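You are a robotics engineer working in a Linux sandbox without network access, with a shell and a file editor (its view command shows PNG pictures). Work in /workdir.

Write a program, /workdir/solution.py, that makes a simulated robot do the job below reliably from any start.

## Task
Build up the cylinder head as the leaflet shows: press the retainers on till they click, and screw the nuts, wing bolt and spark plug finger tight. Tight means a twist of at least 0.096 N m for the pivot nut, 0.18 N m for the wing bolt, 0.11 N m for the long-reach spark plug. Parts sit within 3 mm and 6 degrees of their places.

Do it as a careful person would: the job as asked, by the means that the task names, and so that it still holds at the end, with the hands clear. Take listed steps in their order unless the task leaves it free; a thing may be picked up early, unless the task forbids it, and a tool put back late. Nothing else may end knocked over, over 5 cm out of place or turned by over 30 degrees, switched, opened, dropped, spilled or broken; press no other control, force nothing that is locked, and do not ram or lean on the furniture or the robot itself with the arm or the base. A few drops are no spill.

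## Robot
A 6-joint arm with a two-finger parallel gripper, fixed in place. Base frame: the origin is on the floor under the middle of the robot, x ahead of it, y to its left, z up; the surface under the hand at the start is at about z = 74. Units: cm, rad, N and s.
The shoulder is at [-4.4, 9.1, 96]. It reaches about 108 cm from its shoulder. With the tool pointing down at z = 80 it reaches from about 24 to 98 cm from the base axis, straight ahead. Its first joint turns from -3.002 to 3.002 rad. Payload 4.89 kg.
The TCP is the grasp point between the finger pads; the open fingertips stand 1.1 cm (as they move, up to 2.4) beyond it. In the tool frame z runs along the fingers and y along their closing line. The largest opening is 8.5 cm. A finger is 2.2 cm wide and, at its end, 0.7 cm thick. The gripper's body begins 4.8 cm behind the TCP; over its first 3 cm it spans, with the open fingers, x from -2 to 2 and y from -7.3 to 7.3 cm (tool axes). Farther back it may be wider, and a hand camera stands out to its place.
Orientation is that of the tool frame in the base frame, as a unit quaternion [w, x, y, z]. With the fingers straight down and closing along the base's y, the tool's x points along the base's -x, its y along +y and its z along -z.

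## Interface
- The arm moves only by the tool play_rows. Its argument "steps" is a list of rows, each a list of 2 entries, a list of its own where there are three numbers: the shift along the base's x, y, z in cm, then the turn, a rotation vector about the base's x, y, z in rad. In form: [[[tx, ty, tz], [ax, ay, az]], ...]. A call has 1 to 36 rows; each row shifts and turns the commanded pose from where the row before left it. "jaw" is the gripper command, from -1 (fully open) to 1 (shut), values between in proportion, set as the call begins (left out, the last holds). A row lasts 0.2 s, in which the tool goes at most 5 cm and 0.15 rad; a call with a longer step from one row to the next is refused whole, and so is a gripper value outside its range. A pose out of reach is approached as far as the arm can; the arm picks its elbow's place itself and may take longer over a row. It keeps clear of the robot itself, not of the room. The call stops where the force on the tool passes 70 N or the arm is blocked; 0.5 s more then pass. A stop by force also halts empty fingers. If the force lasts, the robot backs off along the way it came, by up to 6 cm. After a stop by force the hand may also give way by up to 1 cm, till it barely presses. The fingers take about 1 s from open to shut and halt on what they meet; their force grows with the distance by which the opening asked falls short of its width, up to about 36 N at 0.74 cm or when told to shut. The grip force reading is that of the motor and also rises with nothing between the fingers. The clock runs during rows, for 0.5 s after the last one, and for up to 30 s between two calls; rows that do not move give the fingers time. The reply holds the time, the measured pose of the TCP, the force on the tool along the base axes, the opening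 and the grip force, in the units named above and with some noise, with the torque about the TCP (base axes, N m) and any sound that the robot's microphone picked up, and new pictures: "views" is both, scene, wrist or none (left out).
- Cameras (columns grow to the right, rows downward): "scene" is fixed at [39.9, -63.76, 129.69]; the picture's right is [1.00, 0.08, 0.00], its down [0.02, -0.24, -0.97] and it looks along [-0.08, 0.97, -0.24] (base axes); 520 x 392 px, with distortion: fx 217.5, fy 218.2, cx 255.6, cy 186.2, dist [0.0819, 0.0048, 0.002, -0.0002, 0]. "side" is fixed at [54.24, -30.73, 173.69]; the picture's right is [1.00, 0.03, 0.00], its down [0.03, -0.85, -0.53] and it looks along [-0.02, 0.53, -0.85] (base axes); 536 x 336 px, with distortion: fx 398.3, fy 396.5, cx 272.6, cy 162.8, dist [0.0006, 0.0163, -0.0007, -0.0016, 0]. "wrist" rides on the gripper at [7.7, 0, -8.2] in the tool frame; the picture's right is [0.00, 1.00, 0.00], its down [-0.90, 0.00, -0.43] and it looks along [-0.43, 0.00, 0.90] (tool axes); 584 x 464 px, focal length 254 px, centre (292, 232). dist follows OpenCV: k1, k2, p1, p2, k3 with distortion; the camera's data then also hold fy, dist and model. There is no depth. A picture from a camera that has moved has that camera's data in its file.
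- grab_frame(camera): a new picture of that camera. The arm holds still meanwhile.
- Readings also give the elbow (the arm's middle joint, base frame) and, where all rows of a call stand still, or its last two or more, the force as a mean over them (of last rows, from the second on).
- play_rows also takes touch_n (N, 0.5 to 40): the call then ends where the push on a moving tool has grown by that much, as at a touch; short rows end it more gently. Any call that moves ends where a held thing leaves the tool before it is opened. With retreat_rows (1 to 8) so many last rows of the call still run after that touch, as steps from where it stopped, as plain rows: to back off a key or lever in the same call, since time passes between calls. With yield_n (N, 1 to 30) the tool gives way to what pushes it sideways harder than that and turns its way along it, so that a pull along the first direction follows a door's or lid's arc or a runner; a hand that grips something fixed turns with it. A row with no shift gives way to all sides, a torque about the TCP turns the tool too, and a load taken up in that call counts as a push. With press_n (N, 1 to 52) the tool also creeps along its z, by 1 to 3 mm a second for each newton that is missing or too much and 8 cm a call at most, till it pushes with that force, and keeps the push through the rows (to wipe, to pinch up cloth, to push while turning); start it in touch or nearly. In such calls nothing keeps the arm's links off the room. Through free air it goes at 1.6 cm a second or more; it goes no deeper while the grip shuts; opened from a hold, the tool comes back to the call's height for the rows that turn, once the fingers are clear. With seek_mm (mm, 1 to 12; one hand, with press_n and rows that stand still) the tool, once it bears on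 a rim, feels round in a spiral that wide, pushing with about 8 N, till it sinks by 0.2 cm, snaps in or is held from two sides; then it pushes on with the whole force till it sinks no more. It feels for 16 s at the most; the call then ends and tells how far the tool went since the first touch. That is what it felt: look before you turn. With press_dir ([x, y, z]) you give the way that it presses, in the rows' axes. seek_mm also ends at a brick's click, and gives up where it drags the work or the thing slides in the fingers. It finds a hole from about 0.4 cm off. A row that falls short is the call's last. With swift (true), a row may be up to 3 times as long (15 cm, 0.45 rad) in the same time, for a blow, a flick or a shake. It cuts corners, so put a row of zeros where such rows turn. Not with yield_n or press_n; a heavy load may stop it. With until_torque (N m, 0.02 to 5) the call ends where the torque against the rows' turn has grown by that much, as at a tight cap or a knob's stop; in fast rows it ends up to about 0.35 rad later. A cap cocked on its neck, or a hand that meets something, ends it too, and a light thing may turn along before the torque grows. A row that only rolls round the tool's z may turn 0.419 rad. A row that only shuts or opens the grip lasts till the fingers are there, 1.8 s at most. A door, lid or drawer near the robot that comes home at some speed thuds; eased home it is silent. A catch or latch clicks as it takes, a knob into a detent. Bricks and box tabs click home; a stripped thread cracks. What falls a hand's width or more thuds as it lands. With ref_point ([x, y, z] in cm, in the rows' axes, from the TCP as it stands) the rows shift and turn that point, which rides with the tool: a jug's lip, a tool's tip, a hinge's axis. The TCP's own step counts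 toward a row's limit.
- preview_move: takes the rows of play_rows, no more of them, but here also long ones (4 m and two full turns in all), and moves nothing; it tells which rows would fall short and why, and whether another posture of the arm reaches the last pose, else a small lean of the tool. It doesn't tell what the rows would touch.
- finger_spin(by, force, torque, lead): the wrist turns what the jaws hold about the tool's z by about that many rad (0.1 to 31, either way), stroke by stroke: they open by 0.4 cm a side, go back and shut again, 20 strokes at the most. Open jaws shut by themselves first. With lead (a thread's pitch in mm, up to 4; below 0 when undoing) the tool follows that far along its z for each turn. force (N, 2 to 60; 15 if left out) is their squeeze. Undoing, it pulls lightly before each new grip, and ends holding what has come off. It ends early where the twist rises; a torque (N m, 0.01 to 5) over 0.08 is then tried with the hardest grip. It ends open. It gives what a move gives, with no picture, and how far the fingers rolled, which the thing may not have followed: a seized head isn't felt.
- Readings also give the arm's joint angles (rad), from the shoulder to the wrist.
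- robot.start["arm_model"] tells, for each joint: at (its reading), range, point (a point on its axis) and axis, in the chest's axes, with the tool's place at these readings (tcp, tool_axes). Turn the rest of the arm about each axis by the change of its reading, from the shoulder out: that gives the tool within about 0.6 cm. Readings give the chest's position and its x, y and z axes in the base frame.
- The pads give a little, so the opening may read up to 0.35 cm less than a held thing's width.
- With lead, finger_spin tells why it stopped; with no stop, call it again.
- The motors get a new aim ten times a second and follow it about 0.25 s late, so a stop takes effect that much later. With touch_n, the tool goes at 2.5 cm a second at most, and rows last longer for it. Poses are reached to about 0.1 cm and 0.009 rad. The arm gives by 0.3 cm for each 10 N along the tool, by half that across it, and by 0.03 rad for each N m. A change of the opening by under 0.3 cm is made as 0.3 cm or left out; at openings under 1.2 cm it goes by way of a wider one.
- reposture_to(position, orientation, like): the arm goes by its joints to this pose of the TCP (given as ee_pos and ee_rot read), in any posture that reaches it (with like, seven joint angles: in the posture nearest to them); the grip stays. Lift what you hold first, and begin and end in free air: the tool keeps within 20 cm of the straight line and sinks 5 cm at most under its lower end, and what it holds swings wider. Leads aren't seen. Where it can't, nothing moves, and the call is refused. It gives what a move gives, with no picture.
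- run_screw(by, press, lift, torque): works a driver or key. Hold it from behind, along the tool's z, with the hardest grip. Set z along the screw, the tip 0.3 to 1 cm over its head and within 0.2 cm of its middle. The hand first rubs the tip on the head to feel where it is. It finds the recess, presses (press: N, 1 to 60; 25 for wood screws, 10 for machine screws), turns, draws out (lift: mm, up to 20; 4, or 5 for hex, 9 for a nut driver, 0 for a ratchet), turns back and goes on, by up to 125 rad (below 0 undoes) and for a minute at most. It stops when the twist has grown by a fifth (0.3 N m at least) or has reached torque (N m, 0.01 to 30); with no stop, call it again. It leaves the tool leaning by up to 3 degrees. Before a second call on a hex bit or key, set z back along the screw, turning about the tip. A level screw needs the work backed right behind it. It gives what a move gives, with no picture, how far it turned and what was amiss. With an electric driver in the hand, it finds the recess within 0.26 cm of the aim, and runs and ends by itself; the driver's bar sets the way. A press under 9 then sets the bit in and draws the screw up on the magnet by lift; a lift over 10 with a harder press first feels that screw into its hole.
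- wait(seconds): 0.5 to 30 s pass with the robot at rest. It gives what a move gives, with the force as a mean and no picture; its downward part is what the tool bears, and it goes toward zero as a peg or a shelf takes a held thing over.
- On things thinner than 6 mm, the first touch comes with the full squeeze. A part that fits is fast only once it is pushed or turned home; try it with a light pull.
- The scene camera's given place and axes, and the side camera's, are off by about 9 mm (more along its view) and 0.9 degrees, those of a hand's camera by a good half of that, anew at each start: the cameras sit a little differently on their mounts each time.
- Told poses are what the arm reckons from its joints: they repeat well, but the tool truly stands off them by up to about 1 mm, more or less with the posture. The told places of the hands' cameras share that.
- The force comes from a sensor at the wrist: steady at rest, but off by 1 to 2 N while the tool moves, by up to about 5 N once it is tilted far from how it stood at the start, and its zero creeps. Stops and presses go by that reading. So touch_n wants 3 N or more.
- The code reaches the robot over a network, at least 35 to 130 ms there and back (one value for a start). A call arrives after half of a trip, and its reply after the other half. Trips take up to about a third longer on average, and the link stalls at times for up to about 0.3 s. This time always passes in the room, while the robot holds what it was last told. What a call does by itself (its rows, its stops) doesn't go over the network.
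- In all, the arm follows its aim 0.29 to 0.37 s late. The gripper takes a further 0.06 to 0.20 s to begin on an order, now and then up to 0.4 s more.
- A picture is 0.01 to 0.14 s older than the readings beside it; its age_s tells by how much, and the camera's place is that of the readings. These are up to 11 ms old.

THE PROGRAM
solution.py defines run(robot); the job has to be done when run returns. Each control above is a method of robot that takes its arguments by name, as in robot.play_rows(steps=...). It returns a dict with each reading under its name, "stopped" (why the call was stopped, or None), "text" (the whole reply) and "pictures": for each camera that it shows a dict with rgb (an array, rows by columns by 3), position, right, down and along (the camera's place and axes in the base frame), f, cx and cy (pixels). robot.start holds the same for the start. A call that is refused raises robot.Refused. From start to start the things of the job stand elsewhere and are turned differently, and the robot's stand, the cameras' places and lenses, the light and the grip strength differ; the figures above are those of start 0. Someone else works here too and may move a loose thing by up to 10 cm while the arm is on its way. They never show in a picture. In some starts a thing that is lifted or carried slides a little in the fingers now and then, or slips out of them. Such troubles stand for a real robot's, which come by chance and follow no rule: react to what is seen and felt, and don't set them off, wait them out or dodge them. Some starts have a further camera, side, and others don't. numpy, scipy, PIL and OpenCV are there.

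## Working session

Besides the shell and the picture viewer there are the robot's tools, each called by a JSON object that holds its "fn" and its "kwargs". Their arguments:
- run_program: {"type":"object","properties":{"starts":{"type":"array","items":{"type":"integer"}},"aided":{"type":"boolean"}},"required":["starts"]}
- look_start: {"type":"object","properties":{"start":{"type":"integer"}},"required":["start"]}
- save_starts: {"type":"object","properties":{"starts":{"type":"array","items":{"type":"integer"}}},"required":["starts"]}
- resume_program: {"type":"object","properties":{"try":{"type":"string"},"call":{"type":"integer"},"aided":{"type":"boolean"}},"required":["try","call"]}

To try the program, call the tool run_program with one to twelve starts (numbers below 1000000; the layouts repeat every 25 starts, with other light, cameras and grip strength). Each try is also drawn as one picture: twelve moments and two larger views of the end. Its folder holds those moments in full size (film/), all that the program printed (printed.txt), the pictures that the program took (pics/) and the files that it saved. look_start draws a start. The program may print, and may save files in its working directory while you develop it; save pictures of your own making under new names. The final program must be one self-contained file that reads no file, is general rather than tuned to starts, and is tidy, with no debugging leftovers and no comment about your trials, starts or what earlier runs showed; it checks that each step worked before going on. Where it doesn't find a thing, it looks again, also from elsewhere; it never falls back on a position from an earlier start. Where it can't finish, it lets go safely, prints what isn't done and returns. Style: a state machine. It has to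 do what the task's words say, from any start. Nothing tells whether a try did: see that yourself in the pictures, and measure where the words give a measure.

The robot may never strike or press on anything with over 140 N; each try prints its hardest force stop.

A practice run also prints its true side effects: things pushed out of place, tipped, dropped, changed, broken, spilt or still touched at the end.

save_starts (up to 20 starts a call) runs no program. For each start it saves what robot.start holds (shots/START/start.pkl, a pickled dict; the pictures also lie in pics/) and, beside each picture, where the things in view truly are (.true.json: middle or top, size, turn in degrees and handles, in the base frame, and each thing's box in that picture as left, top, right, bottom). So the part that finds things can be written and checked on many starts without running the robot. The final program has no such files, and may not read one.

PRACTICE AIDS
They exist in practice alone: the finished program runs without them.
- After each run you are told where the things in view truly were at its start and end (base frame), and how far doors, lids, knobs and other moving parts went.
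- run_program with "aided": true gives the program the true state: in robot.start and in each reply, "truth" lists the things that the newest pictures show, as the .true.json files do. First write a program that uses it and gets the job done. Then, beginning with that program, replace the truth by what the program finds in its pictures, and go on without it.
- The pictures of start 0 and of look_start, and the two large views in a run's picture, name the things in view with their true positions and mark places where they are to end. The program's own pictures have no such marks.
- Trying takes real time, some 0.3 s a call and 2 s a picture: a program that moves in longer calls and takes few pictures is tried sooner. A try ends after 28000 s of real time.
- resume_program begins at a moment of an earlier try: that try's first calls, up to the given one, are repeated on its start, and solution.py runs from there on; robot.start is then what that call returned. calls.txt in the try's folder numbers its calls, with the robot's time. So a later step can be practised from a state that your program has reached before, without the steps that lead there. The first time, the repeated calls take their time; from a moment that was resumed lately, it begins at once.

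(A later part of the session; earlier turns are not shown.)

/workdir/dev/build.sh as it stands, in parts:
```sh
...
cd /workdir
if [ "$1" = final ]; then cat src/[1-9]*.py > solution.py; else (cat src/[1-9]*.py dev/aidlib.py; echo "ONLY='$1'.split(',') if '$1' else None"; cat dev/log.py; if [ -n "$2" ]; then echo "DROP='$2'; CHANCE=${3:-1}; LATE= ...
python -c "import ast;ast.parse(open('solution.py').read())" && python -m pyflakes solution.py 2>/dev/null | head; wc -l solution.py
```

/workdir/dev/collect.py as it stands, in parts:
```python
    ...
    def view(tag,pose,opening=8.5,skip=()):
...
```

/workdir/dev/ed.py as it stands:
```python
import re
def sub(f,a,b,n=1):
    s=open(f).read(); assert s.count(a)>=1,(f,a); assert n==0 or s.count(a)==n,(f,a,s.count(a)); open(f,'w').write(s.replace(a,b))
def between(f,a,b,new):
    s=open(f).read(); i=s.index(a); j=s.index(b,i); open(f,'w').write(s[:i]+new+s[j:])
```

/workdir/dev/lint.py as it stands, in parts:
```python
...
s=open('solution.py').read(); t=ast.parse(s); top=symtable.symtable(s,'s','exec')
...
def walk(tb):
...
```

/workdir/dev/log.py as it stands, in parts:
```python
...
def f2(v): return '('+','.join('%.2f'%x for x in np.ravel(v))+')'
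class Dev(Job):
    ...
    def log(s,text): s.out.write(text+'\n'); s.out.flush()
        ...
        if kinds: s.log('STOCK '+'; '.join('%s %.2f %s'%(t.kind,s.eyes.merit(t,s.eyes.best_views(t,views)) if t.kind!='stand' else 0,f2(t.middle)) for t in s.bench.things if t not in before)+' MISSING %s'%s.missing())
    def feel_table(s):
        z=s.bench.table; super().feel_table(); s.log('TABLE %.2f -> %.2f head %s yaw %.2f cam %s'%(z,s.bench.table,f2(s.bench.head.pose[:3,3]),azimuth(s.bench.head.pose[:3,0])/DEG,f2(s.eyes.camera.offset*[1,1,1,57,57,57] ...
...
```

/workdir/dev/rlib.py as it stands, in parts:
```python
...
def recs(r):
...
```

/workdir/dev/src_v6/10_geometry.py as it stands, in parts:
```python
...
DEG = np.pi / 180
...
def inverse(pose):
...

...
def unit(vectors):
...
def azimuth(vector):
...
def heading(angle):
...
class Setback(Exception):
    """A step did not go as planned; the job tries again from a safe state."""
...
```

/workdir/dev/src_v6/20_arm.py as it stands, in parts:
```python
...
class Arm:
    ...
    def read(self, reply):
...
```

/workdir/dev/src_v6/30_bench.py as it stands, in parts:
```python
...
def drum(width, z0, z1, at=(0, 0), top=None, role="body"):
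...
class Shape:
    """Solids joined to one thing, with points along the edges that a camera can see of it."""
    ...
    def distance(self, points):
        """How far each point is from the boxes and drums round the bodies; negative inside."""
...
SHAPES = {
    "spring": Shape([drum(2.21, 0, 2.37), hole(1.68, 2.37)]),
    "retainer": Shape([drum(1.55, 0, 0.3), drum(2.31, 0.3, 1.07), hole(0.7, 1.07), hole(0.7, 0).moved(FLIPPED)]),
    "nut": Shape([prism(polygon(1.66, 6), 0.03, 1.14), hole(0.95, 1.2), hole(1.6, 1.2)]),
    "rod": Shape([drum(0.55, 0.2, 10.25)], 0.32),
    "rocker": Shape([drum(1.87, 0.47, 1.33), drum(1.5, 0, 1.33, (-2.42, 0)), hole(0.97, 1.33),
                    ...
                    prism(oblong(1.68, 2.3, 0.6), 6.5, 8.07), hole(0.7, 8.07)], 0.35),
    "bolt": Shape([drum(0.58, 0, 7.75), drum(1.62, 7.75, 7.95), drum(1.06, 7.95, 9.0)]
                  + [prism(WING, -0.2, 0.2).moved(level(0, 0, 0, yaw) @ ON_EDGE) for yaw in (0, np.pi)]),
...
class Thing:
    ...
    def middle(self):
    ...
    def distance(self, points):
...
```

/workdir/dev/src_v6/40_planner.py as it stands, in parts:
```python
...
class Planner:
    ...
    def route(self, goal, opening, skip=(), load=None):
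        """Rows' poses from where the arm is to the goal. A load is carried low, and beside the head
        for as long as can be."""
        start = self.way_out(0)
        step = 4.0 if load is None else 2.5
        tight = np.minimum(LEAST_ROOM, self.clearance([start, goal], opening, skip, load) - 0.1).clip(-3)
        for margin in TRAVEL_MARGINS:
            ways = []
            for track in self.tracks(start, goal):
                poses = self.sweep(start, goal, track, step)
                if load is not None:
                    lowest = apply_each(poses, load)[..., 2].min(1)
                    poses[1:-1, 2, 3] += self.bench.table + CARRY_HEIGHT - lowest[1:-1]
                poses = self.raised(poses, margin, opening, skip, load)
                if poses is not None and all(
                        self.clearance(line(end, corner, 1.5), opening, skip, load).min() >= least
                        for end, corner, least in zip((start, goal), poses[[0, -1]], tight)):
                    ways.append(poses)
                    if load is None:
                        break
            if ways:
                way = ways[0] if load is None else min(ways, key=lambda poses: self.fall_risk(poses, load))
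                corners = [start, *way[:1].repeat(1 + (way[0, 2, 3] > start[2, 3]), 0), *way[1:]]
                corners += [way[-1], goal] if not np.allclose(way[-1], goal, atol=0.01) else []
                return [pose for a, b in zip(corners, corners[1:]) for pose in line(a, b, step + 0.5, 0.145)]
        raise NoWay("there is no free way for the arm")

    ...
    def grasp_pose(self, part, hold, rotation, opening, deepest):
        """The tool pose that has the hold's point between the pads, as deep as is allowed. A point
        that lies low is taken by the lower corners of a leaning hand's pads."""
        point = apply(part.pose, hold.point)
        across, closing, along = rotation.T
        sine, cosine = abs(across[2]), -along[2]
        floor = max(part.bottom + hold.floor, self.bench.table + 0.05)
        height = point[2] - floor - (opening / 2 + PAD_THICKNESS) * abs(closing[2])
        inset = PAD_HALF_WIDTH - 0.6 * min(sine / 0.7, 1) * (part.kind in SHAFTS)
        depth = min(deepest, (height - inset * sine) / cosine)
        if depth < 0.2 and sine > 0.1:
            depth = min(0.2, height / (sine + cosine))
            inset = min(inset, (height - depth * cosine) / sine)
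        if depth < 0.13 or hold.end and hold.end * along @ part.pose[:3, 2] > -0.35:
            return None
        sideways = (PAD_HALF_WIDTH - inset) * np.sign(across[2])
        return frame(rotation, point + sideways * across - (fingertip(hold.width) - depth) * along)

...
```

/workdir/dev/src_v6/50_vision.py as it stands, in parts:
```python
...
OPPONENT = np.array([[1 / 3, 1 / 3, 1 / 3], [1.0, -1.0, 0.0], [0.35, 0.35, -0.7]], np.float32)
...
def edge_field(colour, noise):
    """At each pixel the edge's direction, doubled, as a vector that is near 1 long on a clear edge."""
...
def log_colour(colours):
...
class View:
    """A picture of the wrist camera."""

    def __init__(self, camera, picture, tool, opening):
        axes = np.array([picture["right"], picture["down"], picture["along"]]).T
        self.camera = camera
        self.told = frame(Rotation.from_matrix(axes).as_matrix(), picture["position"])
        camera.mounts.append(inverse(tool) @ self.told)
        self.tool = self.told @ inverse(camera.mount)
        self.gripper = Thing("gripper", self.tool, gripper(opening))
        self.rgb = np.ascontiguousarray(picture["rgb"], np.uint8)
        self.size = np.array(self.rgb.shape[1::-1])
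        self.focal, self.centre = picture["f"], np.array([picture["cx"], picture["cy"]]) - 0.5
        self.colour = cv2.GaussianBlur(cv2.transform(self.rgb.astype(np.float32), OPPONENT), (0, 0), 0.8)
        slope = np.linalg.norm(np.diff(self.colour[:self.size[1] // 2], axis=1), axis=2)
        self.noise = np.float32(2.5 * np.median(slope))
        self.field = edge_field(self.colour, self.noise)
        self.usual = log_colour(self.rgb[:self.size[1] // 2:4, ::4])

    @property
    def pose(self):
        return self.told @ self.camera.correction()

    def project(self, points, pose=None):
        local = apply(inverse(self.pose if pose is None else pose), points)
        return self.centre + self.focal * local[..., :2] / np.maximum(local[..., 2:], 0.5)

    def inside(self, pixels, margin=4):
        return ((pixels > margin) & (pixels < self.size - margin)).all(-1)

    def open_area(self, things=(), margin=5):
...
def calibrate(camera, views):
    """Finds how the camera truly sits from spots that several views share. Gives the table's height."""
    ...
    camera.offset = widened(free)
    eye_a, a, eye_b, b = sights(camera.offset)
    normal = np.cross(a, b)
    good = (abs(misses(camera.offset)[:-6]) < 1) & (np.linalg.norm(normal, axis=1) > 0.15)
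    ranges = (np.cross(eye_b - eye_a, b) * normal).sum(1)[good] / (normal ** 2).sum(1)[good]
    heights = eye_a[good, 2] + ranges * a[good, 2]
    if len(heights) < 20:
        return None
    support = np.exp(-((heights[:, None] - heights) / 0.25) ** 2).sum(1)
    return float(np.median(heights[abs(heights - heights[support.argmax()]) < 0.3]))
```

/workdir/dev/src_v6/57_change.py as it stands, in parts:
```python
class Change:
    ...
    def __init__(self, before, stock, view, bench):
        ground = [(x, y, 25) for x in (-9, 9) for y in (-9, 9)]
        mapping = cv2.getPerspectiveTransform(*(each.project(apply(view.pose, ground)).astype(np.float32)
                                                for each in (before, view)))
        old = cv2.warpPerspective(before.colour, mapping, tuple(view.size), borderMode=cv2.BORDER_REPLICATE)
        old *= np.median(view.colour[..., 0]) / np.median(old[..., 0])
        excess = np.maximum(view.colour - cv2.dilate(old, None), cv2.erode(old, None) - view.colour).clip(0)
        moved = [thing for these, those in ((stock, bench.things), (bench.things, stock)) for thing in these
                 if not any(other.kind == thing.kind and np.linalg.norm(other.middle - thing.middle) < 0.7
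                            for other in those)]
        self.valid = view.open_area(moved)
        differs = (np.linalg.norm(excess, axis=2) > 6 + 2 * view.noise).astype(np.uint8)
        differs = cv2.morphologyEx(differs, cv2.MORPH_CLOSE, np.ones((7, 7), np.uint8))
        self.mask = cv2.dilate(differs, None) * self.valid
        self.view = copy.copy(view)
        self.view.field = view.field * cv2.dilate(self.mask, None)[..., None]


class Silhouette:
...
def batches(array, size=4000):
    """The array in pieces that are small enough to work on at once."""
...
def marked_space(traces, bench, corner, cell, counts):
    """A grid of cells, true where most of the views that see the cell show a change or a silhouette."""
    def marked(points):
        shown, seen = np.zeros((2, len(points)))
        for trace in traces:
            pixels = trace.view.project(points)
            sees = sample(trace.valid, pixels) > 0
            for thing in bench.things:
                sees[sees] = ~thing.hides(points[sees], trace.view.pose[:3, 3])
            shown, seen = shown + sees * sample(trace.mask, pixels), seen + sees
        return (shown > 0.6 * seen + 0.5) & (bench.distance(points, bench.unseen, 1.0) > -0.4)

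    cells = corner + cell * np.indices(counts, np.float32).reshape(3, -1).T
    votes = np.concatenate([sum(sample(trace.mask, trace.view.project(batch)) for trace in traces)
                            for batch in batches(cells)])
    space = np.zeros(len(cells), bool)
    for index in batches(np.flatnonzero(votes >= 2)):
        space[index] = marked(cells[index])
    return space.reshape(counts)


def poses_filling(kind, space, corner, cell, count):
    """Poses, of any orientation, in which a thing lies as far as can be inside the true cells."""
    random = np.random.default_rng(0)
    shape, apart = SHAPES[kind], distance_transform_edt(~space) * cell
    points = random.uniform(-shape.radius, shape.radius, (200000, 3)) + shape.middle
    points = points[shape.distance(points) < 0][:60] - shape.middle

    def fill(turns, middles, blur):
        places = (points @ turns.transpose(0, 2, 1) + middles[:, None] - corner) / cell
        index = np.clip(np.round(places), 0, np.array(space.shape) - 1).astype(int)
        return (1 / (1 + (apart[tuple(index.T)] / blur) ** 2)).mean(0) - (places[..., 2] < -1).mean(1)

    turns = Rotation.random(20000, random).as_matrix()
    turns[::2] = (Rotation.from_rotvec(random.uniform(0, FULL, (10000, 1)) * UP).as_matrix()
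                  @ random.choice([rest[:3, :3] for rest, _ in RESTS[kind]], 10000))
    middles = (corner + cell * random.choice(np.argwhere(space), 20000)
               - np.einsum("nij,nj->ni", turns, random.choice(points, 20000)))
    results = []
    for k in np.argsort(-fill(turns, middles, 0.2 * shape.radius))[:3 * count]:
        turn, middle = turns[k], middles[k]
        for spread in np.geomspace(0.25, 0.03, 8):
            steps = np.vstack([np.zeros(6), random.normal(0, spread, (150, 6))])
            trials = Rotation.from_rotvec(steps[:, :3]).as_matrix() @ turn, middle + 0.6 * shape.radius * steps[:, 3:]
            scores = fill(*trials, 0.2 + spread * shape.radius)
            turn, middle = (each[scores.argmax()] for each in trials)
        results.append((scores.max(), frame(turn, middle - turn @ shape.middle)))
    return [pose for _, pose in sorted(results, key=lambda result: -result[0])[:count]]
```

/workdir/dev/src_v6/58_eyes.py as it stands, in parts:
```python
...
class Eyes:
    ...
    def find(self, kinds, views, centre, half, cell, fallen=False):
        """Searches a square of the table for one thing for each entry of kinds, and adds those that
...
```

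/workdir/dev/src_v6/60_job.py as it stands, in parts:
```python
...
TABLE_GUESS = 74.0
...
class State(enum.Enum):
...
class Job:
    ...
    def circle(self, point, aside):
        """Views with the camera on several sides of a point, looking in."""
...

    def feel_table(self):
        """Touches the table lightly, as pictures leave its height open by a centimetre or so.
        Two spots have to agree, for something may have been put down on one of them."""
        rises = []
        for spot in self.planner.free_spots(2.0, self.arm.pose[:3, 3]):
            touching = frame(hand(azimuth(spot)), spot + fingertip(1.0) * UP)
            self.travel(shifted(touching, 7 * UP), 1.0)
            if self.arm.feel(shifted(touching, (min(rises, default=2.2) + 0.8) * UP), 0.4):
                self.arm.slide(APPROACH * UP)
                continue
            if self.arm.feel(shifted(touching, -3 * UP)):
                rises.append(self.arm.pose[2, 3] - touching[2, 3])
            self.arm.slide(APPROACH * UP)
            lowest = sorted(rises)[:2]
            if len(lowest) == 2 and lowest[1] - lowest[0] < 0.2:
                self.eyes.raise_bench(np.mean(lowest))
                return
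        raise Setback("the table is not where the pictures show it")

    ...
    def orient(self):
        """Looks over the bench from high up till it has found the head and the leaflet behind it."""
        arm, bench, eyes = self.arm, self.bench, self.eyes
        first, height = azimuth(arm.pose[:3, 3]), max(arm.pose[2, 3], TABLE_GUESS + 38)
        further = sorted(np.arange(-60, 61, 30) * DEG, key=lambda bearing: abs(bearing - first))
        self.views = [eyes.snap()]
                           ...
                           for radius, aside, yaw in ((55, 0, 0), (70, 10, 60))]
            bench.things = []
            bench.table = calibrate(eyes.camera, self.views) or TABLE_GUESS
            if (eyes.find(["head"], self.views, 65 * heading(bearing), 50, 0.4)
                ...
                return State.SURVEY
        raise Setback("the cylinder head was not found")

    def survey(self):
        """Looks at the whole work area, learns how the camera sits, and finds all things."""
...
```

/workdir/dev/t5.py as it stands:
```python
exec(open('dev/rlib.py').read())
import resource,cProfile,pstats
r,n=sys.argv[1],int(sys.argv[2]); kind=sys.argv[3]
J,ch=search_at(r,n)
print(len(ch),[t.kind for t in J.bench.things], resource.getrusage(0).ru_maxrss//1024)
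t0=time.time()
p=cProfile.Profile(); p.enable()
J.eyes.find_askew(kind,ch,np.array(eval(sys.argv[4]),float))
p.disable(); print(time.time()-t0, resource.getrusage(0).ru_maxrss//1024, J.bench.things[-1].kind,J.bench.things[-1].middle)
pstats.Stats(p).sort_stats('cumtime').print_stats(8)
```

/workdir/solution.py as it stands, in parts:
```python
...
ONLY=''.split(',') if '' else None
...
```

```bash
cd /workdir; cat > /tmp/e1.py <<'EOF'
exec(open('dev/ed.py').read())
sub('src/30_bench.py','Shape([drum(0.58, 0, 7.75), drum(1.62, 7.75, 7.95), drum(1.06, 7.95, 9.0)]','Shape([drum(0.55, 0.23, 7.75), drum(1.62, 7.75, 7.95), drum(1.06, 7.95, 9.0)]')
V='src/50_vision.py'
sub(V,'''        self.colour = cv2.GaussianBlur(cv2.transform(self.rgb.astype(np.float32), OPPONENT), (0, 0), 0.8)
        slope''','''        self.window = 1
        slope''')
sub(V,'''        self.field = edge_field(self.colour, self.noise)
        self.usual = log_colour(self.rgb[:self.size[1] // 2:4, ::4])
''','''        self.usual = log_colour(self.rgb[:self.size[1] // 2:4, ::4])

    @property
    @functools.lru_cache(10)
    def colour(self):
        return cv2.GaussianBlur(cv2.transform(self.rgb.astype(np.float32), OPPONENT), (0, 0), 0.8)

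    @property
    @functools.lru_cache(12)
    def field(self):
        """The edges inside the view's window."""
        return edge_field(self.colour, self.noise) * self.window
''')
sub(V,'''    """A picture of the wrist camera."""''','''    """A picture of the wrist camera. Its filtered forms are large, so only those last used are kept."""''')
sub(V,'''    support = np.exp(-((heights[:, None] - heights) / 0.25) ** 2).sum(1)
    return float(np.median(heights[abs(heights - heights[support.argmax()]) < 0.3]))''','''    commonest = max(heights[:2000], key=lambda height: np.exp(-((heights - height) / 0.25) ** 2).sum())
    return float(np.median(heights[abs(heights - commonest) < 0.3]))''')
sub(V,'heights[:2000]','heights')
C='src/57_change.py'
sub(C,'self.view.field = view.field * cv2.dilate(self.mask, None)[..., None]','self.view.window = cv2.dilate(self.mask, None)[..., None]')
sub(C,'''    points = random.uniform(-shape.radius, shape.radius, (200000, 3)) + shape.middle
    points = points[shape.distance(points) < 0][:60] - shape.middle
''','''    points = random.uniform(-shape.radius, shape.radius, (200000, 3)) + shape.middle
    points = np.vstack([batch[shape.distance(batch) < 0] for batch in batches(points)])[:60] - shape.middle
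''')
sub(C,'''    results = []
    for k in np.argsort(-fill(turns, middles, 0.2 * shape.radius))[:3 * count]:''','''    scores = np.concatenate([fill(*batch, 0.2 * shape.radius) for batch in zip(batches(turns), batches(middles))])
    results = []
    for k in np.argsort(-scores)[:3 * count]:''')
sub(C,'''    cells = corner + cell * np.indices(counts, np.float32).reshape(3, -1).T
''','''    cells = corner.astype(np.float32) + cell * np.indices(counts, np.float32).reshape(3, -1).T
''')
sub(C,'''    shape, apart = SHAPES[kind], distance_transform_edt(~space) * cell
''','''    cells = np.argwhere(space)
    low = (cells.min(0) - 12).clip(0)
    space = space[tuple(map(slice, low, cells.max(0) + 12))]
    shape, corner, apart = SHAPES[kind], corner + cell * low, distance_transform_edt(~space) * cell
''') if 0 else None
P='src/40_planner.py'
sub(P,'corners = [start, *way[:1]','corners = [self.arm.pose, *way[:1]') if 0 else None
sub(P,'floor = max(part.bottom + hold.floor, self.bench.table + 0.05)','floor = max(part.bottom + hold.floor, min(self.bench.table, part.bottom) + 0.05)')
EOF
python /tmp/e1.py; python dev/t5.py 048_start1032 0 x "(0,0,0)" 2>&1 | tail -1; grep -n "== search\|^MASKS\|^ASKEW" runs/048_start10{16,17,18,20,21,22,23,24,30,32}/log.txt | cut -c1-150 | head -40
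```

```text
IndexError: list index out of range
runs/048_start1018/log.txt:170:== search #127 retainer cpu 44 rss 415
runs/048_start1018/log.txt:214:MASKS 1 1 0 0 1 1 1 1 0 0 0 1 1 1 1 0 0 0 1 1 1
runs/048_start1018/log.txt:215:ASKEW 0.78 err (0.04,-0.04,-0.26) tilt 2/180
runs/048_start1018/log.txt:441:== search #328 rod cpu 96 rss 612
runs/048_start1018/log.txt:485:MASKS 1 1 0 0 1 1 1 1 1 0 1 1 0 1 1 0 0 0 0 0 0
runs/048_start1018/log.txt:486:ASKEW none
runs/048_start1018/log.txt:710:== search #513 nut cpu 116 rss 612
runs/048_start1018/log.txt:754:MASKS 1 1 1 1 2 1 1 2 1 0 2 1 1 1 1 1 0 0 1 0 0
runs/048_start1018/log.txt:755:ASKEW 0.74 err (0.06,-0.09,-0.07) tilt 1/0
runs/048_start1018/log.txt:1180:== search #903 bolt cpu 144 rss 612
runs/048_start1018/log.txt:1224:MASKS 1 1 1 1 2 4 4 4 2 1 2 2 6 3 2 2 1 0 1 0 1
runs/048_start1018/log.txt:1225:ASKEW 0.56 err (-0.08,-0.11,-0.12) tilt 76/77
runs/048_start1018/log.txt:1464:== search #1139 plug cpu 190 rss 612
runs/048_start1018/log.txt:1509:MASKS 2 3 2 1 2 4 4 3 1 1 1 2 5 2 1 1 1 0 0 0 0
runs/048_start1018/log.txt:1510:ASKEW 0.58 err (0.08,-0.16,0.01) tilt 90/90
runs/048_start1021/log.txt:206:== search #154 retainer cpu 55 rss 728
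runs/048_start1021/log.txt:250:MASKS 1 0 0 1 1 0 1 2 0 0 2 1 1 0 0 0 0 1 0 0 1
runs/048_start1021/log.txt:251:ASKEW 0.70 err (-0.06,-0.06,0.04) tilt 1/0
runs/048_start1021/log.txt:934:== search #697 bolt cpu 131 rss 728
runs/048_start1021/log.txt:979:MASKS 2 2 2 2 4 2 5 6 1 1 4 6 4 3 2 2 1 0 1 1 1
runs/048_start1021/log.txt:980:ASKEW 0.57 err (-0.09,-0.15,-0.18) tilt 84/85
runs/048_start1023/log.txt:311:== search #227 rod cpu 55 rss 562
runs/048_start1023/log.txt:353:MASKS 1 1 1 0 1 1 0 1 0 0 1 1 1 1 0 0 1 1 0 0
runs/048_start1023/log.txt:354:ASKEW 0.63 err (0.06,0.24,-0.05) tilt 90/90
runs/048_start1032/log.txt:301:== search #221 rod cpu 48 rss 355
runs/048_start1032/log.txt:345:MASKS 1 1 0 0 2 1 1 2 1 0 1 1 0 1 1 0 0 0 0 0 0
```

```bash
cd /workdir; cat > /tmp/e2.py <<'EOF'
exec(open('dev/ed.py').read())
P='src/40_planner.py'
sub(P,'corners = [start, *way[:1]','corners = [self.arm.pose, start, *way[:1]')
EOF
python /tmp/e2.py; python dev/t5.py 048_start1018 903 bolt "(60,0,75)" 2>&1 | head -20; sed -n 1175,1183p runs/048_start1018/log.txt | cut -c1-200
cat > /tmp/l.py <<'EOF'
exec(open('dev/rlib.py').read())
import re
for r in sorted(glob.glob('runs/04[5-8]_*')):
    r=r[5:]
    try: R=recs(r)
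    except Exception: continue
    d=[x for x in R if x['state']=='look']
    if not d: continue
    T={k:p for k,p,_,_ in d[0]['things']}
    L=inverse(T['head'])@T['leaflet']; print(r,L[:3,3],'yaw %.0f'%np.degrees(azimuth(L[:3,0])))
EOF
python /tmp/l.py
```

```text
21 ['leaflet', 'gasket', 'cover', 'head', 'rack', 'stand', 'rod', 'rocker', 'spring', 'plug', 'spring', 'rocker', 'nut', 'retainer', 'retainer', 'rod', 'nut'] 247
4.864956855773926 357 nut [55.63 44.79 89.58]
         2392185 function calls (2392175 primitive calls) in 4.865 seconds

   Ordered by: cumulative time
   List reduced from 250 to 8 due to restriction <8>

   ncalls  tottime  percall  cumtime  percall filename:lineno(function)
        1    0.002    0.002    4.865    4.865 src/58_eyes.py:116(find_askew)
       24    0.000    0.000    2.381    0.099 src/58_eyes.py:75(home_in)
       24    0.001    0.000    2.381    0.099 src/58_eyes.py:57(settle)
       24    0.027    0.001    2.380    0.099 src/50_vision.py:205(fit)
        1    0.029    0.029    1.469    1.469 src/57_change.py:40(marked_space)
      216    0.003    0.000    1.451    0.007 src/50_vision.py:192(outlines)
      867    0.102    0.000    1.448    0.002 src/50_vision.py:134(__init__)
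    13630    0.772    0.000    1.393    0.000 src/50_vision.py:105(project)


    #901 t2370 n5  p(77.04,28.40,82.56) w1.27 f(-3.30,0.60,-1.30) tq-0.17 r-0.11  
== look #901 bolt cpu 144 rss 612
    #902 t2374 n14 {'jaw': -1.0} p(77.62,28.40,94.69) w8.53 f(-0.20,-0.60,-0.70) tq0.01 r-0.15  
    #903 t2375 n1 {'views': 'wrist'} p(77.62,28.39,94.65) w8.53 f(-0.05,-0.74,-0.73) tq0.00 r-0.15  
CONF bolt False like 0.14 moved(-0.22,0.22,-0.03) err (1.84,0.60,1.52) tilt 3/77
== search #903 bolt cpu 144 rss 612
NOTE search bolt
    #904 t2379 n15 {'jaw': -1.0} p(30.88,44.93,95.72) w8.53 f(0.20,-0.40,-0.60) tq-0.01 r0.01  
    #905 t2381 n1 {'views': 'wrist'} p(30.88,44.94,95.72) w8.53 f(-0.01,-0.34,-0.91) tq0.00 r0.02  
045_start909 [20.22 -2.    0.61] yaw -0
045_start912 [20.21 -1.99  0.55] yaw -0
046_start1000 [18.99 -3.78  0.44] yaw -0
046_start1001 [20.31 -1.96  0.42] yaw -0
046_start1003 [17.36 -9.65  0.56] yaw 2
046_start1004 [20.24 -1.98  0.56] yaw -0
046_start1006 [18.9  -2.06  0.43] yaw 1
046_start1008 [20.24 -1.98  0.54] yaw -0
046_start1010 [20.29 -1.82  0.35] yaw 0
046_start1011 [20.25 -1.97  0.56] yaw 0
046_start1014 [20.31 -1.91  0.38] yaw -0
046_start1015 [20.36 -1.76  0.21] yaw -0
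047_start1002 [17.98 -5.87  0.39] yaw 5
047_start1013 [20.31 -1.89  0.4 ] yaw 0
048_start1016 [20.32 -1.73  0.31] yaw 0
048_start1017 [ 15.7  -14.59   0.52] yaw -2
048_start1018 [19.56  2.23  0.54] yaw 1
048_start1019 [19.91 -2.67  0.33] yaw 0
048_start1020 [20.24 -2.01  0.53] yaw -0
048_start1021 [ 12.43 -10.31   0.42] yaw -1
048_start1022 [20.29 -1.87  0.27] yaw -0
048_start1023 [20.24 -2.    0.54] yaw -0
048_start1024 [20.31 -1.89  0.32] yaw -0
048_start1030 [20.28 -1.8   0.39] yaw 0
048_start1032 [20.34 -1.91  0.29] yaw -0
048_start1034 [20.27 -1.91  0.43] yaw -0
```

```bash
cd /workdir; cat > /tmp/e3.py <<'EOF'
exec(open('dev/ed.py').read())
J='src/60_job.py'
between(J,'''            bench.things = []
            bench.table = calibrate(eyes.camera, self.views) or TABLE_GUESS''','''        raise Setback("the cylinder head was not found")''','''            if not self.sight_head(65 * heading(bearing), 50):
                continue
            self.views += self.circle(np.r_[bench.head.middle[:2], height + 8], 12)
            if self.sight_head(bench.head.middle, 25) and eyes.find(["leaflet"], self.views, bench.head.middle, 60, 0.7):
                head, leaflet = bench.things
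                if min(head.pose[:3, 0] @ way for way in (leaflet.pose[:3, 0], unit(leaflet.middle - head.middle))) > 0.4:
                    return State.SURVEY
''')
sub(J,'''    def feel_table(self):''','''    def sight_head(self, centre, half):
        """Clears the bench, and tells whether the views so far show the head."""
        self.bench.things = []
        self.bench.table = calibrate(self.eyes.camera, self.views) or TABLE_GUESS
        return bool(self.eyes.find(["head"], self.views, centre, half, 0.4))

    def feel_table(self):''')
sub('dev/log.py','''    def feel_table(s):''','''    def survey(s):
        h,l=s.bench.things; L=inverse(h.pose)@l.pose; s.notes.append('ORI n%d head %s y%.0f leaf %s y%.0f'%(len(s.views),f2(h.pose[:3,3]),azimuth(h.pose[:3,0])/DEG,f2(L[:3,3]),azimuth(L[:3,0])/DEG))
        if ONLY==['orient']: return State.FINISH
        return super().survey()
    def feel_table(s):''')
EOF
python /tmp/e3.py; python dev/lint.py | tail -3; dev/build.sh orient
```

```text
unused .0 genexpr
unused .0 genexpr
['fixtures', 'truth_thing', 'os'] [2311, 2352, 2353, 2354, 2359, 2360, 2366, 2372, 2377, 2379, 2388, 2409, 2420, 2422, 2428, 2436, 2437]
2458 solution.py
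```

{"fn": "run_program", "kwargs": {"starts": [1040,1041,1042,1043,1044,1045,1046,1055,1052,1053], "aided": true}}

```text
start 1040: the program ran to its end; ended at 44 s after 14 calls; force stops 0; side effects: none; picture: runs/049_start1040/film.png
truly, at the start (base frame, cm): green valve spring middle [73.6, -3.2, 75.2], turned 50.0 degrees; push rod middle [69.0, -32.0, 79.2], turned -90.0 degrees; rocker arm middle [50.9, -16.8, 74.7], turned -139.0 degrees; green valve spring middle [42.4, -7.0, 75.2], turned -125.0 degrees; push rod middle [69.0, -36.5, 79.2], turned -90.0 degrees; rocker arm middle [55.1, -43.5, 74.7], turned -43.0 degrees; cork cover gasket middle [54.0, 11.0, 75.5], turned -90.0 degrees; red rocker cover middle [70.4, 9.5, 78.0], turned -146.0 degrees; spring retainer middle [73.4, -11.4, 74.5], turned 62.0 degrees; pivot nut middle [62.8, -50.7, 74.6], turned -153.0 degrees; spring retainer middle [77.0, -48.5, 74.5], turned -159.0 degrees; pivot nut middle [63.3, -25.7, 74.6], turned -125.0 degrees; wing bolt middle [49.4, -52.5, 74.7], turned 52.0 degrees; long-reach spark plug middle [41.7, -42.1, 75.0], turned 52.0 degrees
truly, at the end (base frame, cm): green valve spring middle [73.6, -3.2, 75.2], turned 50.0 degrees; push rod middle [69.0, -32.0, 79.2], turned -90.0 degrees; rocker arm middle [50.9, -16.8, 74.7], turned -139.0 degrees; green valve spring middle [42.4, -7.0, 75.2], turned -125.0 degrees; push rod middle [69.0, -36.5, 79.2], turned -90.0 degrees; rocker arm middle [55.1, -43.5, 74.7], turned -43.0 degrees; cork cover gasket middle [54.0, 11.0, 75.5], turned -90.0 degrees; red rocker cover middle [70.4, 9.5, 78.0], turned -146.0 degrees; spring retainer middle [73.4, -11.4, 74.5], turned 62.0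 degrees; pivot nut middle [62.8, -50.7, 74.6], turned -153.0 degrees; spring retainer middle [77.0, -48.5, 74.5], turned -159.0 degrees; pivot nut middle [63.3, -25.7, 74.6], turned -125.0 degrees; wing bolt middle [49.4, -52.5, 74.7], turned 52.0 degrees; long-reach spark plug middle [41.7, -42.1, 75.0], turned 52.0 degrees; cylinder head leaflet middle [90.9, -12.0, 87.3], turned -90.0 degrees
left 0 calls 14 cpu 13 rss 240 | ORI n7 head (61.01,-10.04,72.94) y0 leaf (20.20,-2.01,0.55) y-0

start 1041: the program ran to its end; ended at 46 s after 14 calls; force stops 0; side effects: none; picture: runs/049_start1041/film.png
truly, at the start (base frame, cm): green valve spring middle [74.0, 22.4, 75.2], turned 6.0 degrees; push rod middle [71.4, 33.2, 79.2], turned -45.0 degrees; rocker arm middle [72.0, 2.1, 74.7], turned 115.0 degrees; green valve spring middle [64.1, 42.1, 75.2], turned -117.0 degrees; push rod middle [74.6, 30.1, 79.2], turned -45.0 degrees; rocker arm middle [35.4, 39.3, 74.7], turned -101.0 degrees; cork cover gasket middle [30.4, 53.0, 75.5], turned -45.0 degrees; red rocker cover middle [38.0, 71.8, 78.0], turned 4.0 degrees; spring retainer middle [76.3, 36.0, 74.5], turned 64.0 degrees; pivot nut middle [35.7, 22.4, 74.6], turned 2.0 degrees; spring retainer middle [64.4, 19.1, 74.5], turned 47.0 degrees; pivot nut middle [66.0, 32.3, 74.6], turned 87.0 degrees; wing bolt middle [48.9, 29.6, 74.7], turned 20.0 degrees; long-reach spark plug middle [76.1, 7.0, 75.0], turned -46.0 degrees
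truly, at the end (base frame, cm): green valve spring middle [74.0, 22.4, 75.2], turned 6.0 degrees; push rod middle [71.4, 33.2, 79.2], turned -45.0 degrees; rocker arm middle [72.0, 2.1, 74.7], turned 115.0 degrees; green valve spring middle [64.1, 42.1, 75.2], turned -117.0 degrees; push rod middle [74.6, 30.1, 79.2], turned -45.0 degrees; rocker arm middle [35.4, 39.3, 74.7], turned -101.0 degrees; cork cover gasket middle [30.4, 53.0, 75.5], turned -45.0 degrees; red rocker cover middle [38.0, 71.8, 78.0], turned 4.0 degrees; spring retainer middle [76.3, 36.0, 74.5], turned 64.0 degrees; pivot nut middle [35.7, 22.4, 74.6], turned 2.0 degrees; spring retainer middle [64.4, 19.1, 74.5], turned 47.0 degrees; pivot nut middle [66.0, 32.3, 74.6], turned 87.0 degrees; wing bolt middle [48.9, 29.6, 74.7], turned 20.0 degrees; long-reach spark plug middle [76.1, 7.0, 75.0], turned -46.0 degrees; cylinder head leaflet middle [72.7, 62.8, 87.3], turned -45.0 degrees
left 0 calls 14 cpu 13 rss 218 | ORI n7 head (50.19,43.11,73.94) y45 leaf (20.22,-1.96,0.53) y0

start 1042: the program ran to its end; ended at 45 s after 14 calls; force stops 0; side effects: none; picture: runs/049_start1042/film.png
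truly, at the start (base frame, cm): green valve spring middle [52.3, 21.5, 75.2], turned 33.0 degrees; push rod middle [71.4, 40.3, 79.2], turned -45.0 degrees; rocker arm middle [46.4, 63.0, 74.7], turned -102.0 degrees; green valve spring middle [59.7, 29.1, 75.2], turned 81.0 degrees; push rod middle [74.6, 37.1, 79.2], turned -45.0 degrees; rocker arm middle [47.7, 26.2, 74.7], turned 132.0 degrees; cork cover gasket middle [30.9, 59.6, 75.5], turned -49.0 degrees; red rocker cover middle [49.0, 75.5, 78.0], turned -56.0 degrees; spring retainer middle [36.8, 18.7, 74.5], turned 16.0 degrees; pivot nut middle [63.4, 52.0, 74.6], turned 177.0 degrees; spring retainer middle [65.9, 36.6, 74.5], turned 68.0 degrees; pivot nut middle [42.7, 40.2, 74.6], turned 16.0 degrees; wing bolt middle [72.1, 21.7, 74.7], turned 70.0 degrees; long-reach spark plug middle [66.1, 40.5, 75.0], turned -131.0 degrees
truly, at the end (base frame, cm): green valve spring middle [52.3, 21.5, 75.2], turned 33.0 degrees; push rod middle [71.4, 40.3, 79.2], turned -45.0 degrees; rocker arm middle [46.4, 63.0, 74.7], turned -102.0 degrees; green valve spring middle [59.7, 29.1, 75.2], turned 81.0 degrees; push rod middle [74.6, 37.1, 79.2], turned -45.0 degrees; rocker arm middle [47.7, 26.2, 74.7], turned 132.0 degrees; cork cover gasket middle [30.9, 59.6, 75.5], turned -49.0 degrees; red rocker cover middle [49.0, 75.5, 78.0], turned -56.0 degrees; spring retainer middle [36.8, 18.7, 74.5], turned 16.0 degrees; pivot nut middle [63.4, 52.0, 74.6], turned 177.0 degrees; spring retainer middle [65.9, 36.6, 74.5], turned 68.0 degrees; pivot nut middle [42.7, 40.2, 74.6], turned 16.0 degrees; wing bolt middle [72.1, 21.7, 74.7], turned 70.0 degrees; long-reach spark plug middle [66.1, 40.5,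 75.0], turned -131.0 degrees; cylinder head leaflet middle [78.8, 57.5, 87.3], turned -47.0 degrees
left 0 calls 14 cpu 12 rss 231 | ORI n7 head (50.17,50.17,73.38) y45 leaf (15.63,-14.58,0.63) y-3

start 1043: the program ran to its end; ended at 44 s after 14 calls; force stops 0; side effects: none; picture: runs/049_start1043/film.png
truly, at the start (base frame, cm): green valve spring middle [45.0, 40.2, 75.2], turned 149.0 degrees; push rod middle [75.0, 36.8, 79.2], turned -45.0 degrees; rocker arm middle [67.4, 54.0, 74.7], turned 9.0 degrees; green valve spring middle [41.7, 24.2, 75.2], turned 7.0 degrees; push rod middle [78.1, 33.6, 79.2], turned -45.0 degrees; rocker arm middle [76.9, 23.1, 74.7], turned 158.0 degrees; cork cover gasket middle [34.2, 57.0, 75.5], turned -46.0 degrees; red rocker cover middle [44.8, 68.0, 78.0], turned 132.0 degrees; spring retainer middle [94.2, 24.8, 74.5], turned 9.0 degrees; pivot nut middle [63.2, 29.7, 74.6], turned 49.0 degrees; spring retainer middle [43.7, 17.9, 74.5], turned -29.0 degrees; pivot nut middle [62.4, 21.6, 74.6], turned -125.0 degrees; wing bolt middle [80.8, 37.7, 74.7], turned -163.0 degrees; long-reach spark plug middle [73.1, 4.0, 75.0], turned 28.0 degrees
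truly, at the end (base frame, cm): green valve spring middle [45.0, 40.2, 75.2], turned 149.0 degrees; push rod middle [75.0, 36.8, 79.2], turned -45.0 degrees; rocker arm middle [67.4, 54.0, 74.7], turned 9.0 degrees; green valve spring middle [41.7, 24.2, 75.2], turned 7.0 degrees; push rod middle [78.1, 33.6, 79.2], turned -45.0 degrees; rocker arm middle [76.9, 23.1, 74.7], turned 158.0 degrees; cork cover gasket middle [34.2, 57.0, 75.5], turned -46.0 degrees; red rocker cover middle [44.8, 68.0, 78.0], turned 132.0 degrees; spring retainer middle [94.2, 24.8, 74.5], turned 9.0 degrees; pivot nut middle [63.2, 29.7, 74.6], turned 49.0 degrees; spring retainer middle [43.7, 17.9, 74.5], turned -29.0 degrees; pivot nut middle [62.4, 21.6, 74.6], turned -125.0 degrees; wing bolt middle [80.8, 37.7, 74.7], turned -163.0 degrees; long-reach spark plug middle [73.1, 4.0, 75.0], turned 28.0 degrees; cylinder head leaflet middle [72.8, 69.0, 87.3], turned -44.0 degrees
left 0 calls 14 cpu 12 rss 216 | ORI n7 head (53.79,46.64,73.84) y45 leaf (19.53,2.20,0.56) y1

start 1044: the program ran to its end; ended at 46 s after 14 calls; force stops 0; side effects: none; picture: runs/049_start1044/film.png
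truly, at the start (base frame, cm): green valve spring middle [68.6, -0.1, 75.2], turned -51.0 degrees; push rod middle [82.0, 29.7, 79.2], turned -45.0 degrees; rocker arm middle [48.1, 33.0, 74.7], turned -29.0 degrees; green valve spring middle [95.7, 23.9, 75.2], turned -167.0 degrees; push rod middle [85.2, 26.5, 79.2], turned -45.0 degrees; rocker arm middle [76.4, 21.5, 74.7], turned -154.0 degrees; cork cover gasket middle [40.7, 50.4, 75.5], turned -42.0 degrees; red rocker cover middle [53.7, 60.3, 78.0], turned -115.0 degrees; spring retainer middle [82.8, 9.8, 74.5], turned 120.0 degrees; pivot nut middle [91.4, 29.2, 74.6], turned -15.0 degrees; spring retainer middle [81.0, 17.0, 74.5], turned -59.0 degrees; pivot nut middle [68.9, 52.1, 74.6], turned 24.0 degrees; wing bolt middle [58.5, 10.8, 74.7], turned 42.0 degrees; long-reach spark plug middle [88.8, 14.0, 75.0], turned -130.0 degrees
truly, at the end (base frame, cm): green valve spring middle [68.6, -0.1, 75.2], turned -51.0 degrees; push rod middle [82.0, 29.7, 79.2], turned -45.0 degrees; rocker arm middle [48.1, 33.0, 74.7], turned -29.0 degrees; green valve spring middle [95.7, 23.9, 75.2], turned -167.0 degrees; push rod middle [85.2, 26.5, 79.2], turned -45.0 degrees; rocker arm middle [76.4, 21.5, 74.7], turned -154.0 degrees; cork cover gasket middle [40.7, 50.4, 75.5], turned -42.0 degrees; red rocker cover middle [53.7, 60.3, 78.0], turned -115.0 degrees; spring retainer middle [82.8, 9.8, 74.5], turned 120.0 degrees; pivot nut middle [91.4, 29.2, 74.6], turned -15.0 degrees; spring retainer middle [81.0, 17.0, 74.5], turned -59.0 degrees; pivot nut middle [68.9, 52.1, 74.6], turned 24.0 degrees; wing bolt middle [58.5, 10.8, 74.7], turned 42.0 degrees; long-reach spark plug middle [88.8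, 14.0, 75.0], turned -130.0 degrees; cylinder head leaflet middle [83.6, 58.5, 87.3], turned -45.0 degrees
left 0 calls 14 cpu 12 rss 219 | ORI n7 head (60.90,39.54,74.19) y45 leaf (19.77,-2.83,0.55) y0

start 1045: the program ran to its end; ended at 45 s after 14 calls; force stops 0; side effects: none; picture: runs/049_start1045/film.png
truly, at the start (base frame, cm): green valve spring middle [55.5, -32.5, 75.2], turned -176.0 degrees; push rod middle [69.0, -17.0, 79.2], turned -90.0 degrees; rocker arm middle [75.5, -3.1, 74.7], turned 46.0 degrees; green valve spring middle [76.9, -14.3, 75.2], turned 91.0 degrees; push rod middle [69.0, -21.5, 79.2], turned -90.0 degrees; rocker arm middle [52.0, -11.8, 74.7], turned -142.0 degrees; cork cover gasket middle [53.9, 26.1, 75.5], turned -90.0 degrees; red rocker cover middle [73.0, 19.1, 78.0], turned 177.0 degrees; spring retainer middle [40.4, -15.1, 74.5], turned -142.0 degrees; pivot nut middle [71.7, -10.1, 74.6], turned 120.0 degrees; spring retainer middle [48.7, 3.5, 74.5], turned 180.0 degrees; pivot nut middle [64.7, -19.5, 74.6], turned -132.0 degrees; wing bolt middle [42.3, -22.1, 74.7], turned 89.0 degrees; long-reach spark plug middle [55.7, -25.2, 75.0], turned 174.0 degrees
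truly, at the end (base frame, cm): green valve spring middle [55.5, -32.5, 75.2], turned -176.0 degrees; push rod middle [69.0, -17.0, 79.2], turned -90.0 degrees; rocker arm middle [75.5, -3.1, 74.7], turned 46.0 degrees; green valve spring middle [76.9, -14.3, 75.2], turned 91.0 degrees; push rod middle [69.0, -21.5, 79.2], turned -90.0 degrees; rocker arm middle [52.0, -11.8, 74.7], turned -142.0 degrees; cork cover gasket middle [53.9, 26.1, 75.5], turned -90.0 degrees; red rocker cover middle [73.0, 19.1, 78.0], turned 177.0 degrees; spring retainer middle [40.4, -15.1, 74.5], turned -142.0 degrees; pivot nut middle [71.7, -10.1, 74.6], turned 120.0 degrees; spring retainer middle [48.7, 3.5, 74.5], turned 180.0 degrees; pivot nut middle [64.7, -19.5, 74.6], turned -132.0 degrees; wing bolt middle [42.3, -22.1, 74.7], turned 89.0 degrees; long-reach spark plug middle [55.7, -25.2, 75.0], turned 174.0 degrees; cylinder head leaflet middle [90.9, 3.0, 87.3], turned -90.0 degrees
left 0 calls 14 cpu 12 rss 232 | ORI n7 head (60.94,5.05,73.53) y-0 leaf (20.44,-1.63,0.21) y0

start 1046: the program ran to its end; ended at 67 s after 22 calls; force stops 0; side effects: none; picture: runs/049_start1046/film.png
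truly, at the start (base frame, cm): green valve spring middle [71.0, 23.2, 75.2], turned -28.0 degrees; push rod middle [71.4, 33.2, 79.2], turned -45.0 degrees; rocker arm middle [61.8, 30.0, 74.7], turned -122.0 degrees; green valve spring middle [62.8, 10.7, 75.2], turned 59.0 degrees; push rod middle [74.6, 30.1, 79.2], turned -45.0 degrees; rocker arm middle [75.2, 13.7, 74.7], turned 72.0 degrees; cork cover gasket middle [31.4, 52.8, 75.5], turned -44.0 degrees; red rocker cover middle [47.0, 70.9, 78.0], turned -169.0 degrees; spring retainer middle [68.1, 36.1, 74.5], turned -105.0 degrees; pivot nut middle [94.0, 28.7, 74.6], turned -90.0 degrees; spring retainer middle [69.0, 4.7, 74.5], turned -174.0 degrees; pivot nut middle [56.7, 24.2, 74.6], turned -105.0 degrees; wing bolt middle [47.7, 18.0, 74.7], turned -74.0 degrees; long-reach spark plug middle [54.3, 27.3, 75.0], turned 89.0 degrees
truly, at the end (base frame, cm): green valve spring middle [71.0, 23.2, 75.2], turned -28.0 degrees; push rod middle [71.4, 33.2, 79.2], turned -45.0 degrees; rocker arm middle [61.8, 30.0, 74.7], turned -122.0 degrees; green valve spring middle [62.8, 10.7, 75.2], turned 59.0 degrees; push rod middle [74.6, 30.1, 79.2], turned -45.0 degrees; rocker arm middle [75.2, 13.7, 74.7], turned 72.0 degrees; cork cover gasket middle [31.4, 52.8, 75.5], turned -44.0 degrees; red rocker cover middle [47.0, 70.9, 78.0], turned -169.0 degrees; spring retainer middle [68.1, 36.1, 74.5], turned -105.0 degrees; pivot nut middle [94.0, 28.7, 74.6], turned -90.0 degrees; spring retainer middle [69.0, 4.7, 74.5], turned -174.0 degrees; pivot nut middle [56.7, 24.2, 74.6], turned -105.0 degrees; wing bolt middle [47.7, 18.0, 74.7], turned -74.0 degrees; long-reach spark plug middle [54.3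, 27.3, 75.0], turned 89.0 degrees; cylinder head leaflet middle [73.1, 51.4, 87.3], turned -46.0 degrees
left 0 calls 22 cpu 19 rss 269 | ORI n11 head (50.23,43.20,73.41) y45 leaf (12.43,-9.97,0.51) y-1

start 1055: the program ran to its end; ended at 83 s after 26 calls; force stops 0; side effects: none; picture: runs/049_start1055/film.png
truly, at the start (base frame, cm): green valve spring middle [42.7, 34.1, 75.2], turned 114.0 degrees; push rod middle [67.9, 36.8, 79.2], turned -45.0 degrees; rocker arm middle [55.2, 56.4, 74.7], turned 40.0 degrees; green valve spring middle [29.0, 43.4, 75.2], turned 16.0 degrees; push rod middle [71.1, 33.6, 79.2], turned -45.0 degrees; rocker arm middle [63.2, 52.1, 74.7], turned 34.0 degrees; cork cover gasket middle [26.6, 57.3, 75.5], turned -40.0 degrees; red rocker cover middle [29.1, 76.6, 78.0], turned 60.0 degrees; spring retainer middle [67.9, 43.5, 74.5], turned 10.0 degrees; pivot nut middle [69.6, 19.3, 74.6], turned -99.0 degrees; spring retainer middle [52.8, 27.3, 74.5], turned -50.0 degrees; pivot nut middle [61.4, 36.8, 74.6], turned -135.0 degrees; wing bolt middle [73.6, 45.7, 74.7], turned -136.0 degrees; long-reach spark plug middle [66.6, 14.8, 75.0], turned 27.0 degrees
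truly, at the end (base frame, cm): green valve spring middle [42.7, 34.1, 75.2], turned 114.0 degrees; push rod middle [67.9, 36.8, 79.2], turned -45.0 degrees; rocker arm middle [55.2, 56.4, 74.7], turned 40.0 degrees; green valve spring middle [29.0, 43.4, 75.2], turned 16.0 degrees; push rod middle [71.1, 33.6, 79.2], turned -45.0 degrees; rocker arm middle [63.2, 52.1, 74.7], turned 34.0 degrees; cork cover gasket middle [26.6, 57.3, 75.5], turned -40.0 degrees; red rocker cover middle [29.1, 76.6, 78.0], turned 60.0 degrees; spring retainer middle [67.9, 43.5, 74.5], turned 10.0 degrees; pivot nut middle [69.6, 19.3, 74.6], turned -99.0 degrees; spring retainer middle [52.8, 27.3, 74.5], turned -50.0 degrees; pivot nut middle [61.4, 36.8, 74.6], turned -135.0 degrees; wing bolt middle [73.6, 45.7, 74.7], turned -136.0 degrees; long-reach spark plug middle [66.6, 14.8, 75.0], turned 27.0 degrees; cylinder head leaflet middle [69.2, 66.4, 87.3], turned -45.0 degrees
left 0 calls 26 cpu 22 rss 258 | ORI n13 head (46.56,46.69,73.73) y45 leaf (20.17,-1.99,0.53) y0

start 1052: the program ran to its end; ended at 45 s after 14 calls; force stops 0; side effects: none; picture: runs/049_start1052/film.png
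truly, at the start (base frame, cm): green valve spring middle [79.4, -42.8, 75.2], turned 48.0 degrees; push rod middle [69.0, -27.0, 79.2], turned -90.0 degrees; rocker arm middle [45.3, -17.0, 74.7], turned 118.0 degrees; green valve spring middle [73.1, -4.9, 75.2], turned -130.0 degrees; push rod middle [69.0, -31.5, 79.2], turned -90.0 degrees; rocker arm middle [61.2, -24.1, 74.7], turned 93.0 degrees; cork cover gasket middle [54.0, 16.0, 75.5], turned -90.0 degrees; red rocker cover middle [76.7, 23.7, 78.0], turned 103.0 degrees; spring retainer middle [53.5, -22.0, 74.5], turned 133.0 degrees; pivot nut middle [51.0, -31.7, 74.6], turned -88.0 degrees; spring retainer middle [58.0, -38.1, 74.5], turned -149.0 degrees; pivot nut middle [36.8, -19.2, 74.6], turned 73.0 degrees; wing bolt middle [58.0, -59.2, 74.7], turned -139.0 degrees; long-reach spark plug middle [46.1, -45.9, 75.0], turned -77.0 degrees
truly, at the end (base frame, cm): green valve spring middle [79.4, -42.8, 75.2], turned 48.0 degrees; push rod middle [69.0, -27.0, 79.2], turned -90.0 degrees; rocker arm middle [45.3, -17.0, 74.7], turned 118.0 degrees; green valve spring middle [73.1, -4.9, 75.2], turned -130.0 degrees; push rod middle [69.0, -31.5, 79.2], turned -90.0 degrees; rocker arm middle [61.2, -24.1, 74.7], turned 93.0 degrees; cork cover gasket middle [54.0, 16.0, 75.5], turned -90.0 degrees; red rocker cover middle [76.7, 23.7, 78.0], turned 103.0 degrees; spring retainer middle [53.5, -22.0, 74.5], turned 133.0 degrees; pivot nut middle [51.0, -31.7, 74.6], turned -88.0 degrees; spring retainer middle [58.0, -38.1, 74.5], turned -149.0 degrees; pivot nut middle [36.8, -19.2, 74.6], turned 73.0 degrees; wing bolt middle [58.0, -59.2, 74.7], turned -139.0 degrees; long-reach spark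 plug middle [46.1, -45.9, 75.0], turned -77.0 degrees; cylinder head leaflet middle [88.5, -10.0, 87.3], turned -85.0 degrees
left 0 calls 14 cpu 13 rss 220 | ORI n7 head (61.02,-4.86,74.36) y0 leaf (17.89,-5.79,0.59) y5

start 1053: the program ran to its end; ended at 44 s after 14 calls; force stops 0; side effects: none; picture: runs/049_start1053/film.png
truly, at the start (base frame, cm): green valve spring middle [39.8, -5.4, 75.2], turned 104.0 degrees; push rod middle [69.0, -32.0, 79.2], turned -90.0 degrees; rocker arm middle [41.6, -38.1, 74.7], turned -180.0 degrees; green valve spring middle [51.5, -22.4, 75.2], turned 40.0 degrees; push rod middle [69.0, -36.5, 79.2], turned -90.0 degrees; rocker arm middle [74.9, -47.4, 74.7], turned -139.0 degrees; cork cover gasket middle [54.3, 11.0, 75.5], turned -90.0 degrees; red rocker cover middle [72.6, 14.1, 78.0], turned 128.0 degrees; spring retainer middle [54.0, -55.0, 74.5], turned -94.0 degrees; pivot nut middle [48.1, -9.2, 74.6], turned -81.0 degrees; spring retainer middle [42.7, -16.4, 74.5], turned 36.0 degrees; pivot nut middle [58.5, -39.2, 74.6], turned -91.0 degrees; wing bolt middle [44.2, -49.3, 74.7], turned -150.0 degrees; long-reach spark plug middle [67.9, -14.7, 75.8], turned -175.0 degrees
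truly, at the end (base frame, cm): green valve spring middle [39.8, -5.4, 75.2], turned 104.0 degrees; push rod middle [69.0, -32.0, 79.2], turned -90.0 degrees; rocker arm middle [41.6, -38.1, 74.7], turned -180.0 degrees; green valve spring middle [51.5, -22.4, 75.2], turned 40.0 degrees; push rod middle [69.0, -36.5, 79.2], turned -90.0 degrees; rocker arm middle [74.9, -47.4, 74.7], turned -139.0 degrees; cork cover gasket middle [54.3, 11.0, 75.5], turned -90.0 degrees; red rocker cover middle [72.6, 14.1, 78.0], turned 128.0 degrees; spring retainer middle [54.0, -55.0, 74.5], turned -94.0 degrees; pivot nut middle [48.1, -9.2, 74.6], turned -81.0 degrees; spring retainer middle [42.7, -16.4, 74.5], turned 36.0 degrees; pivot nut middle [58.5, -39.2, 74.6], turned -91.0 degrees; wing bolt middle [44.2, -49.3, 74.7], turned -150.0 degrees; long-reach spark plug middle [67.9, -14.7, 75.8], turned -175.0 degrees; cylinder head leaflet middle [88.0, -19.2, 87.3], turned -88.0 degrees
left 0 calls 14 cpu 11 rss 224 | ORI n7 head (60.99,-10.01,74.02) y0 leaf (17.48,-9.55,0.28) y2
```

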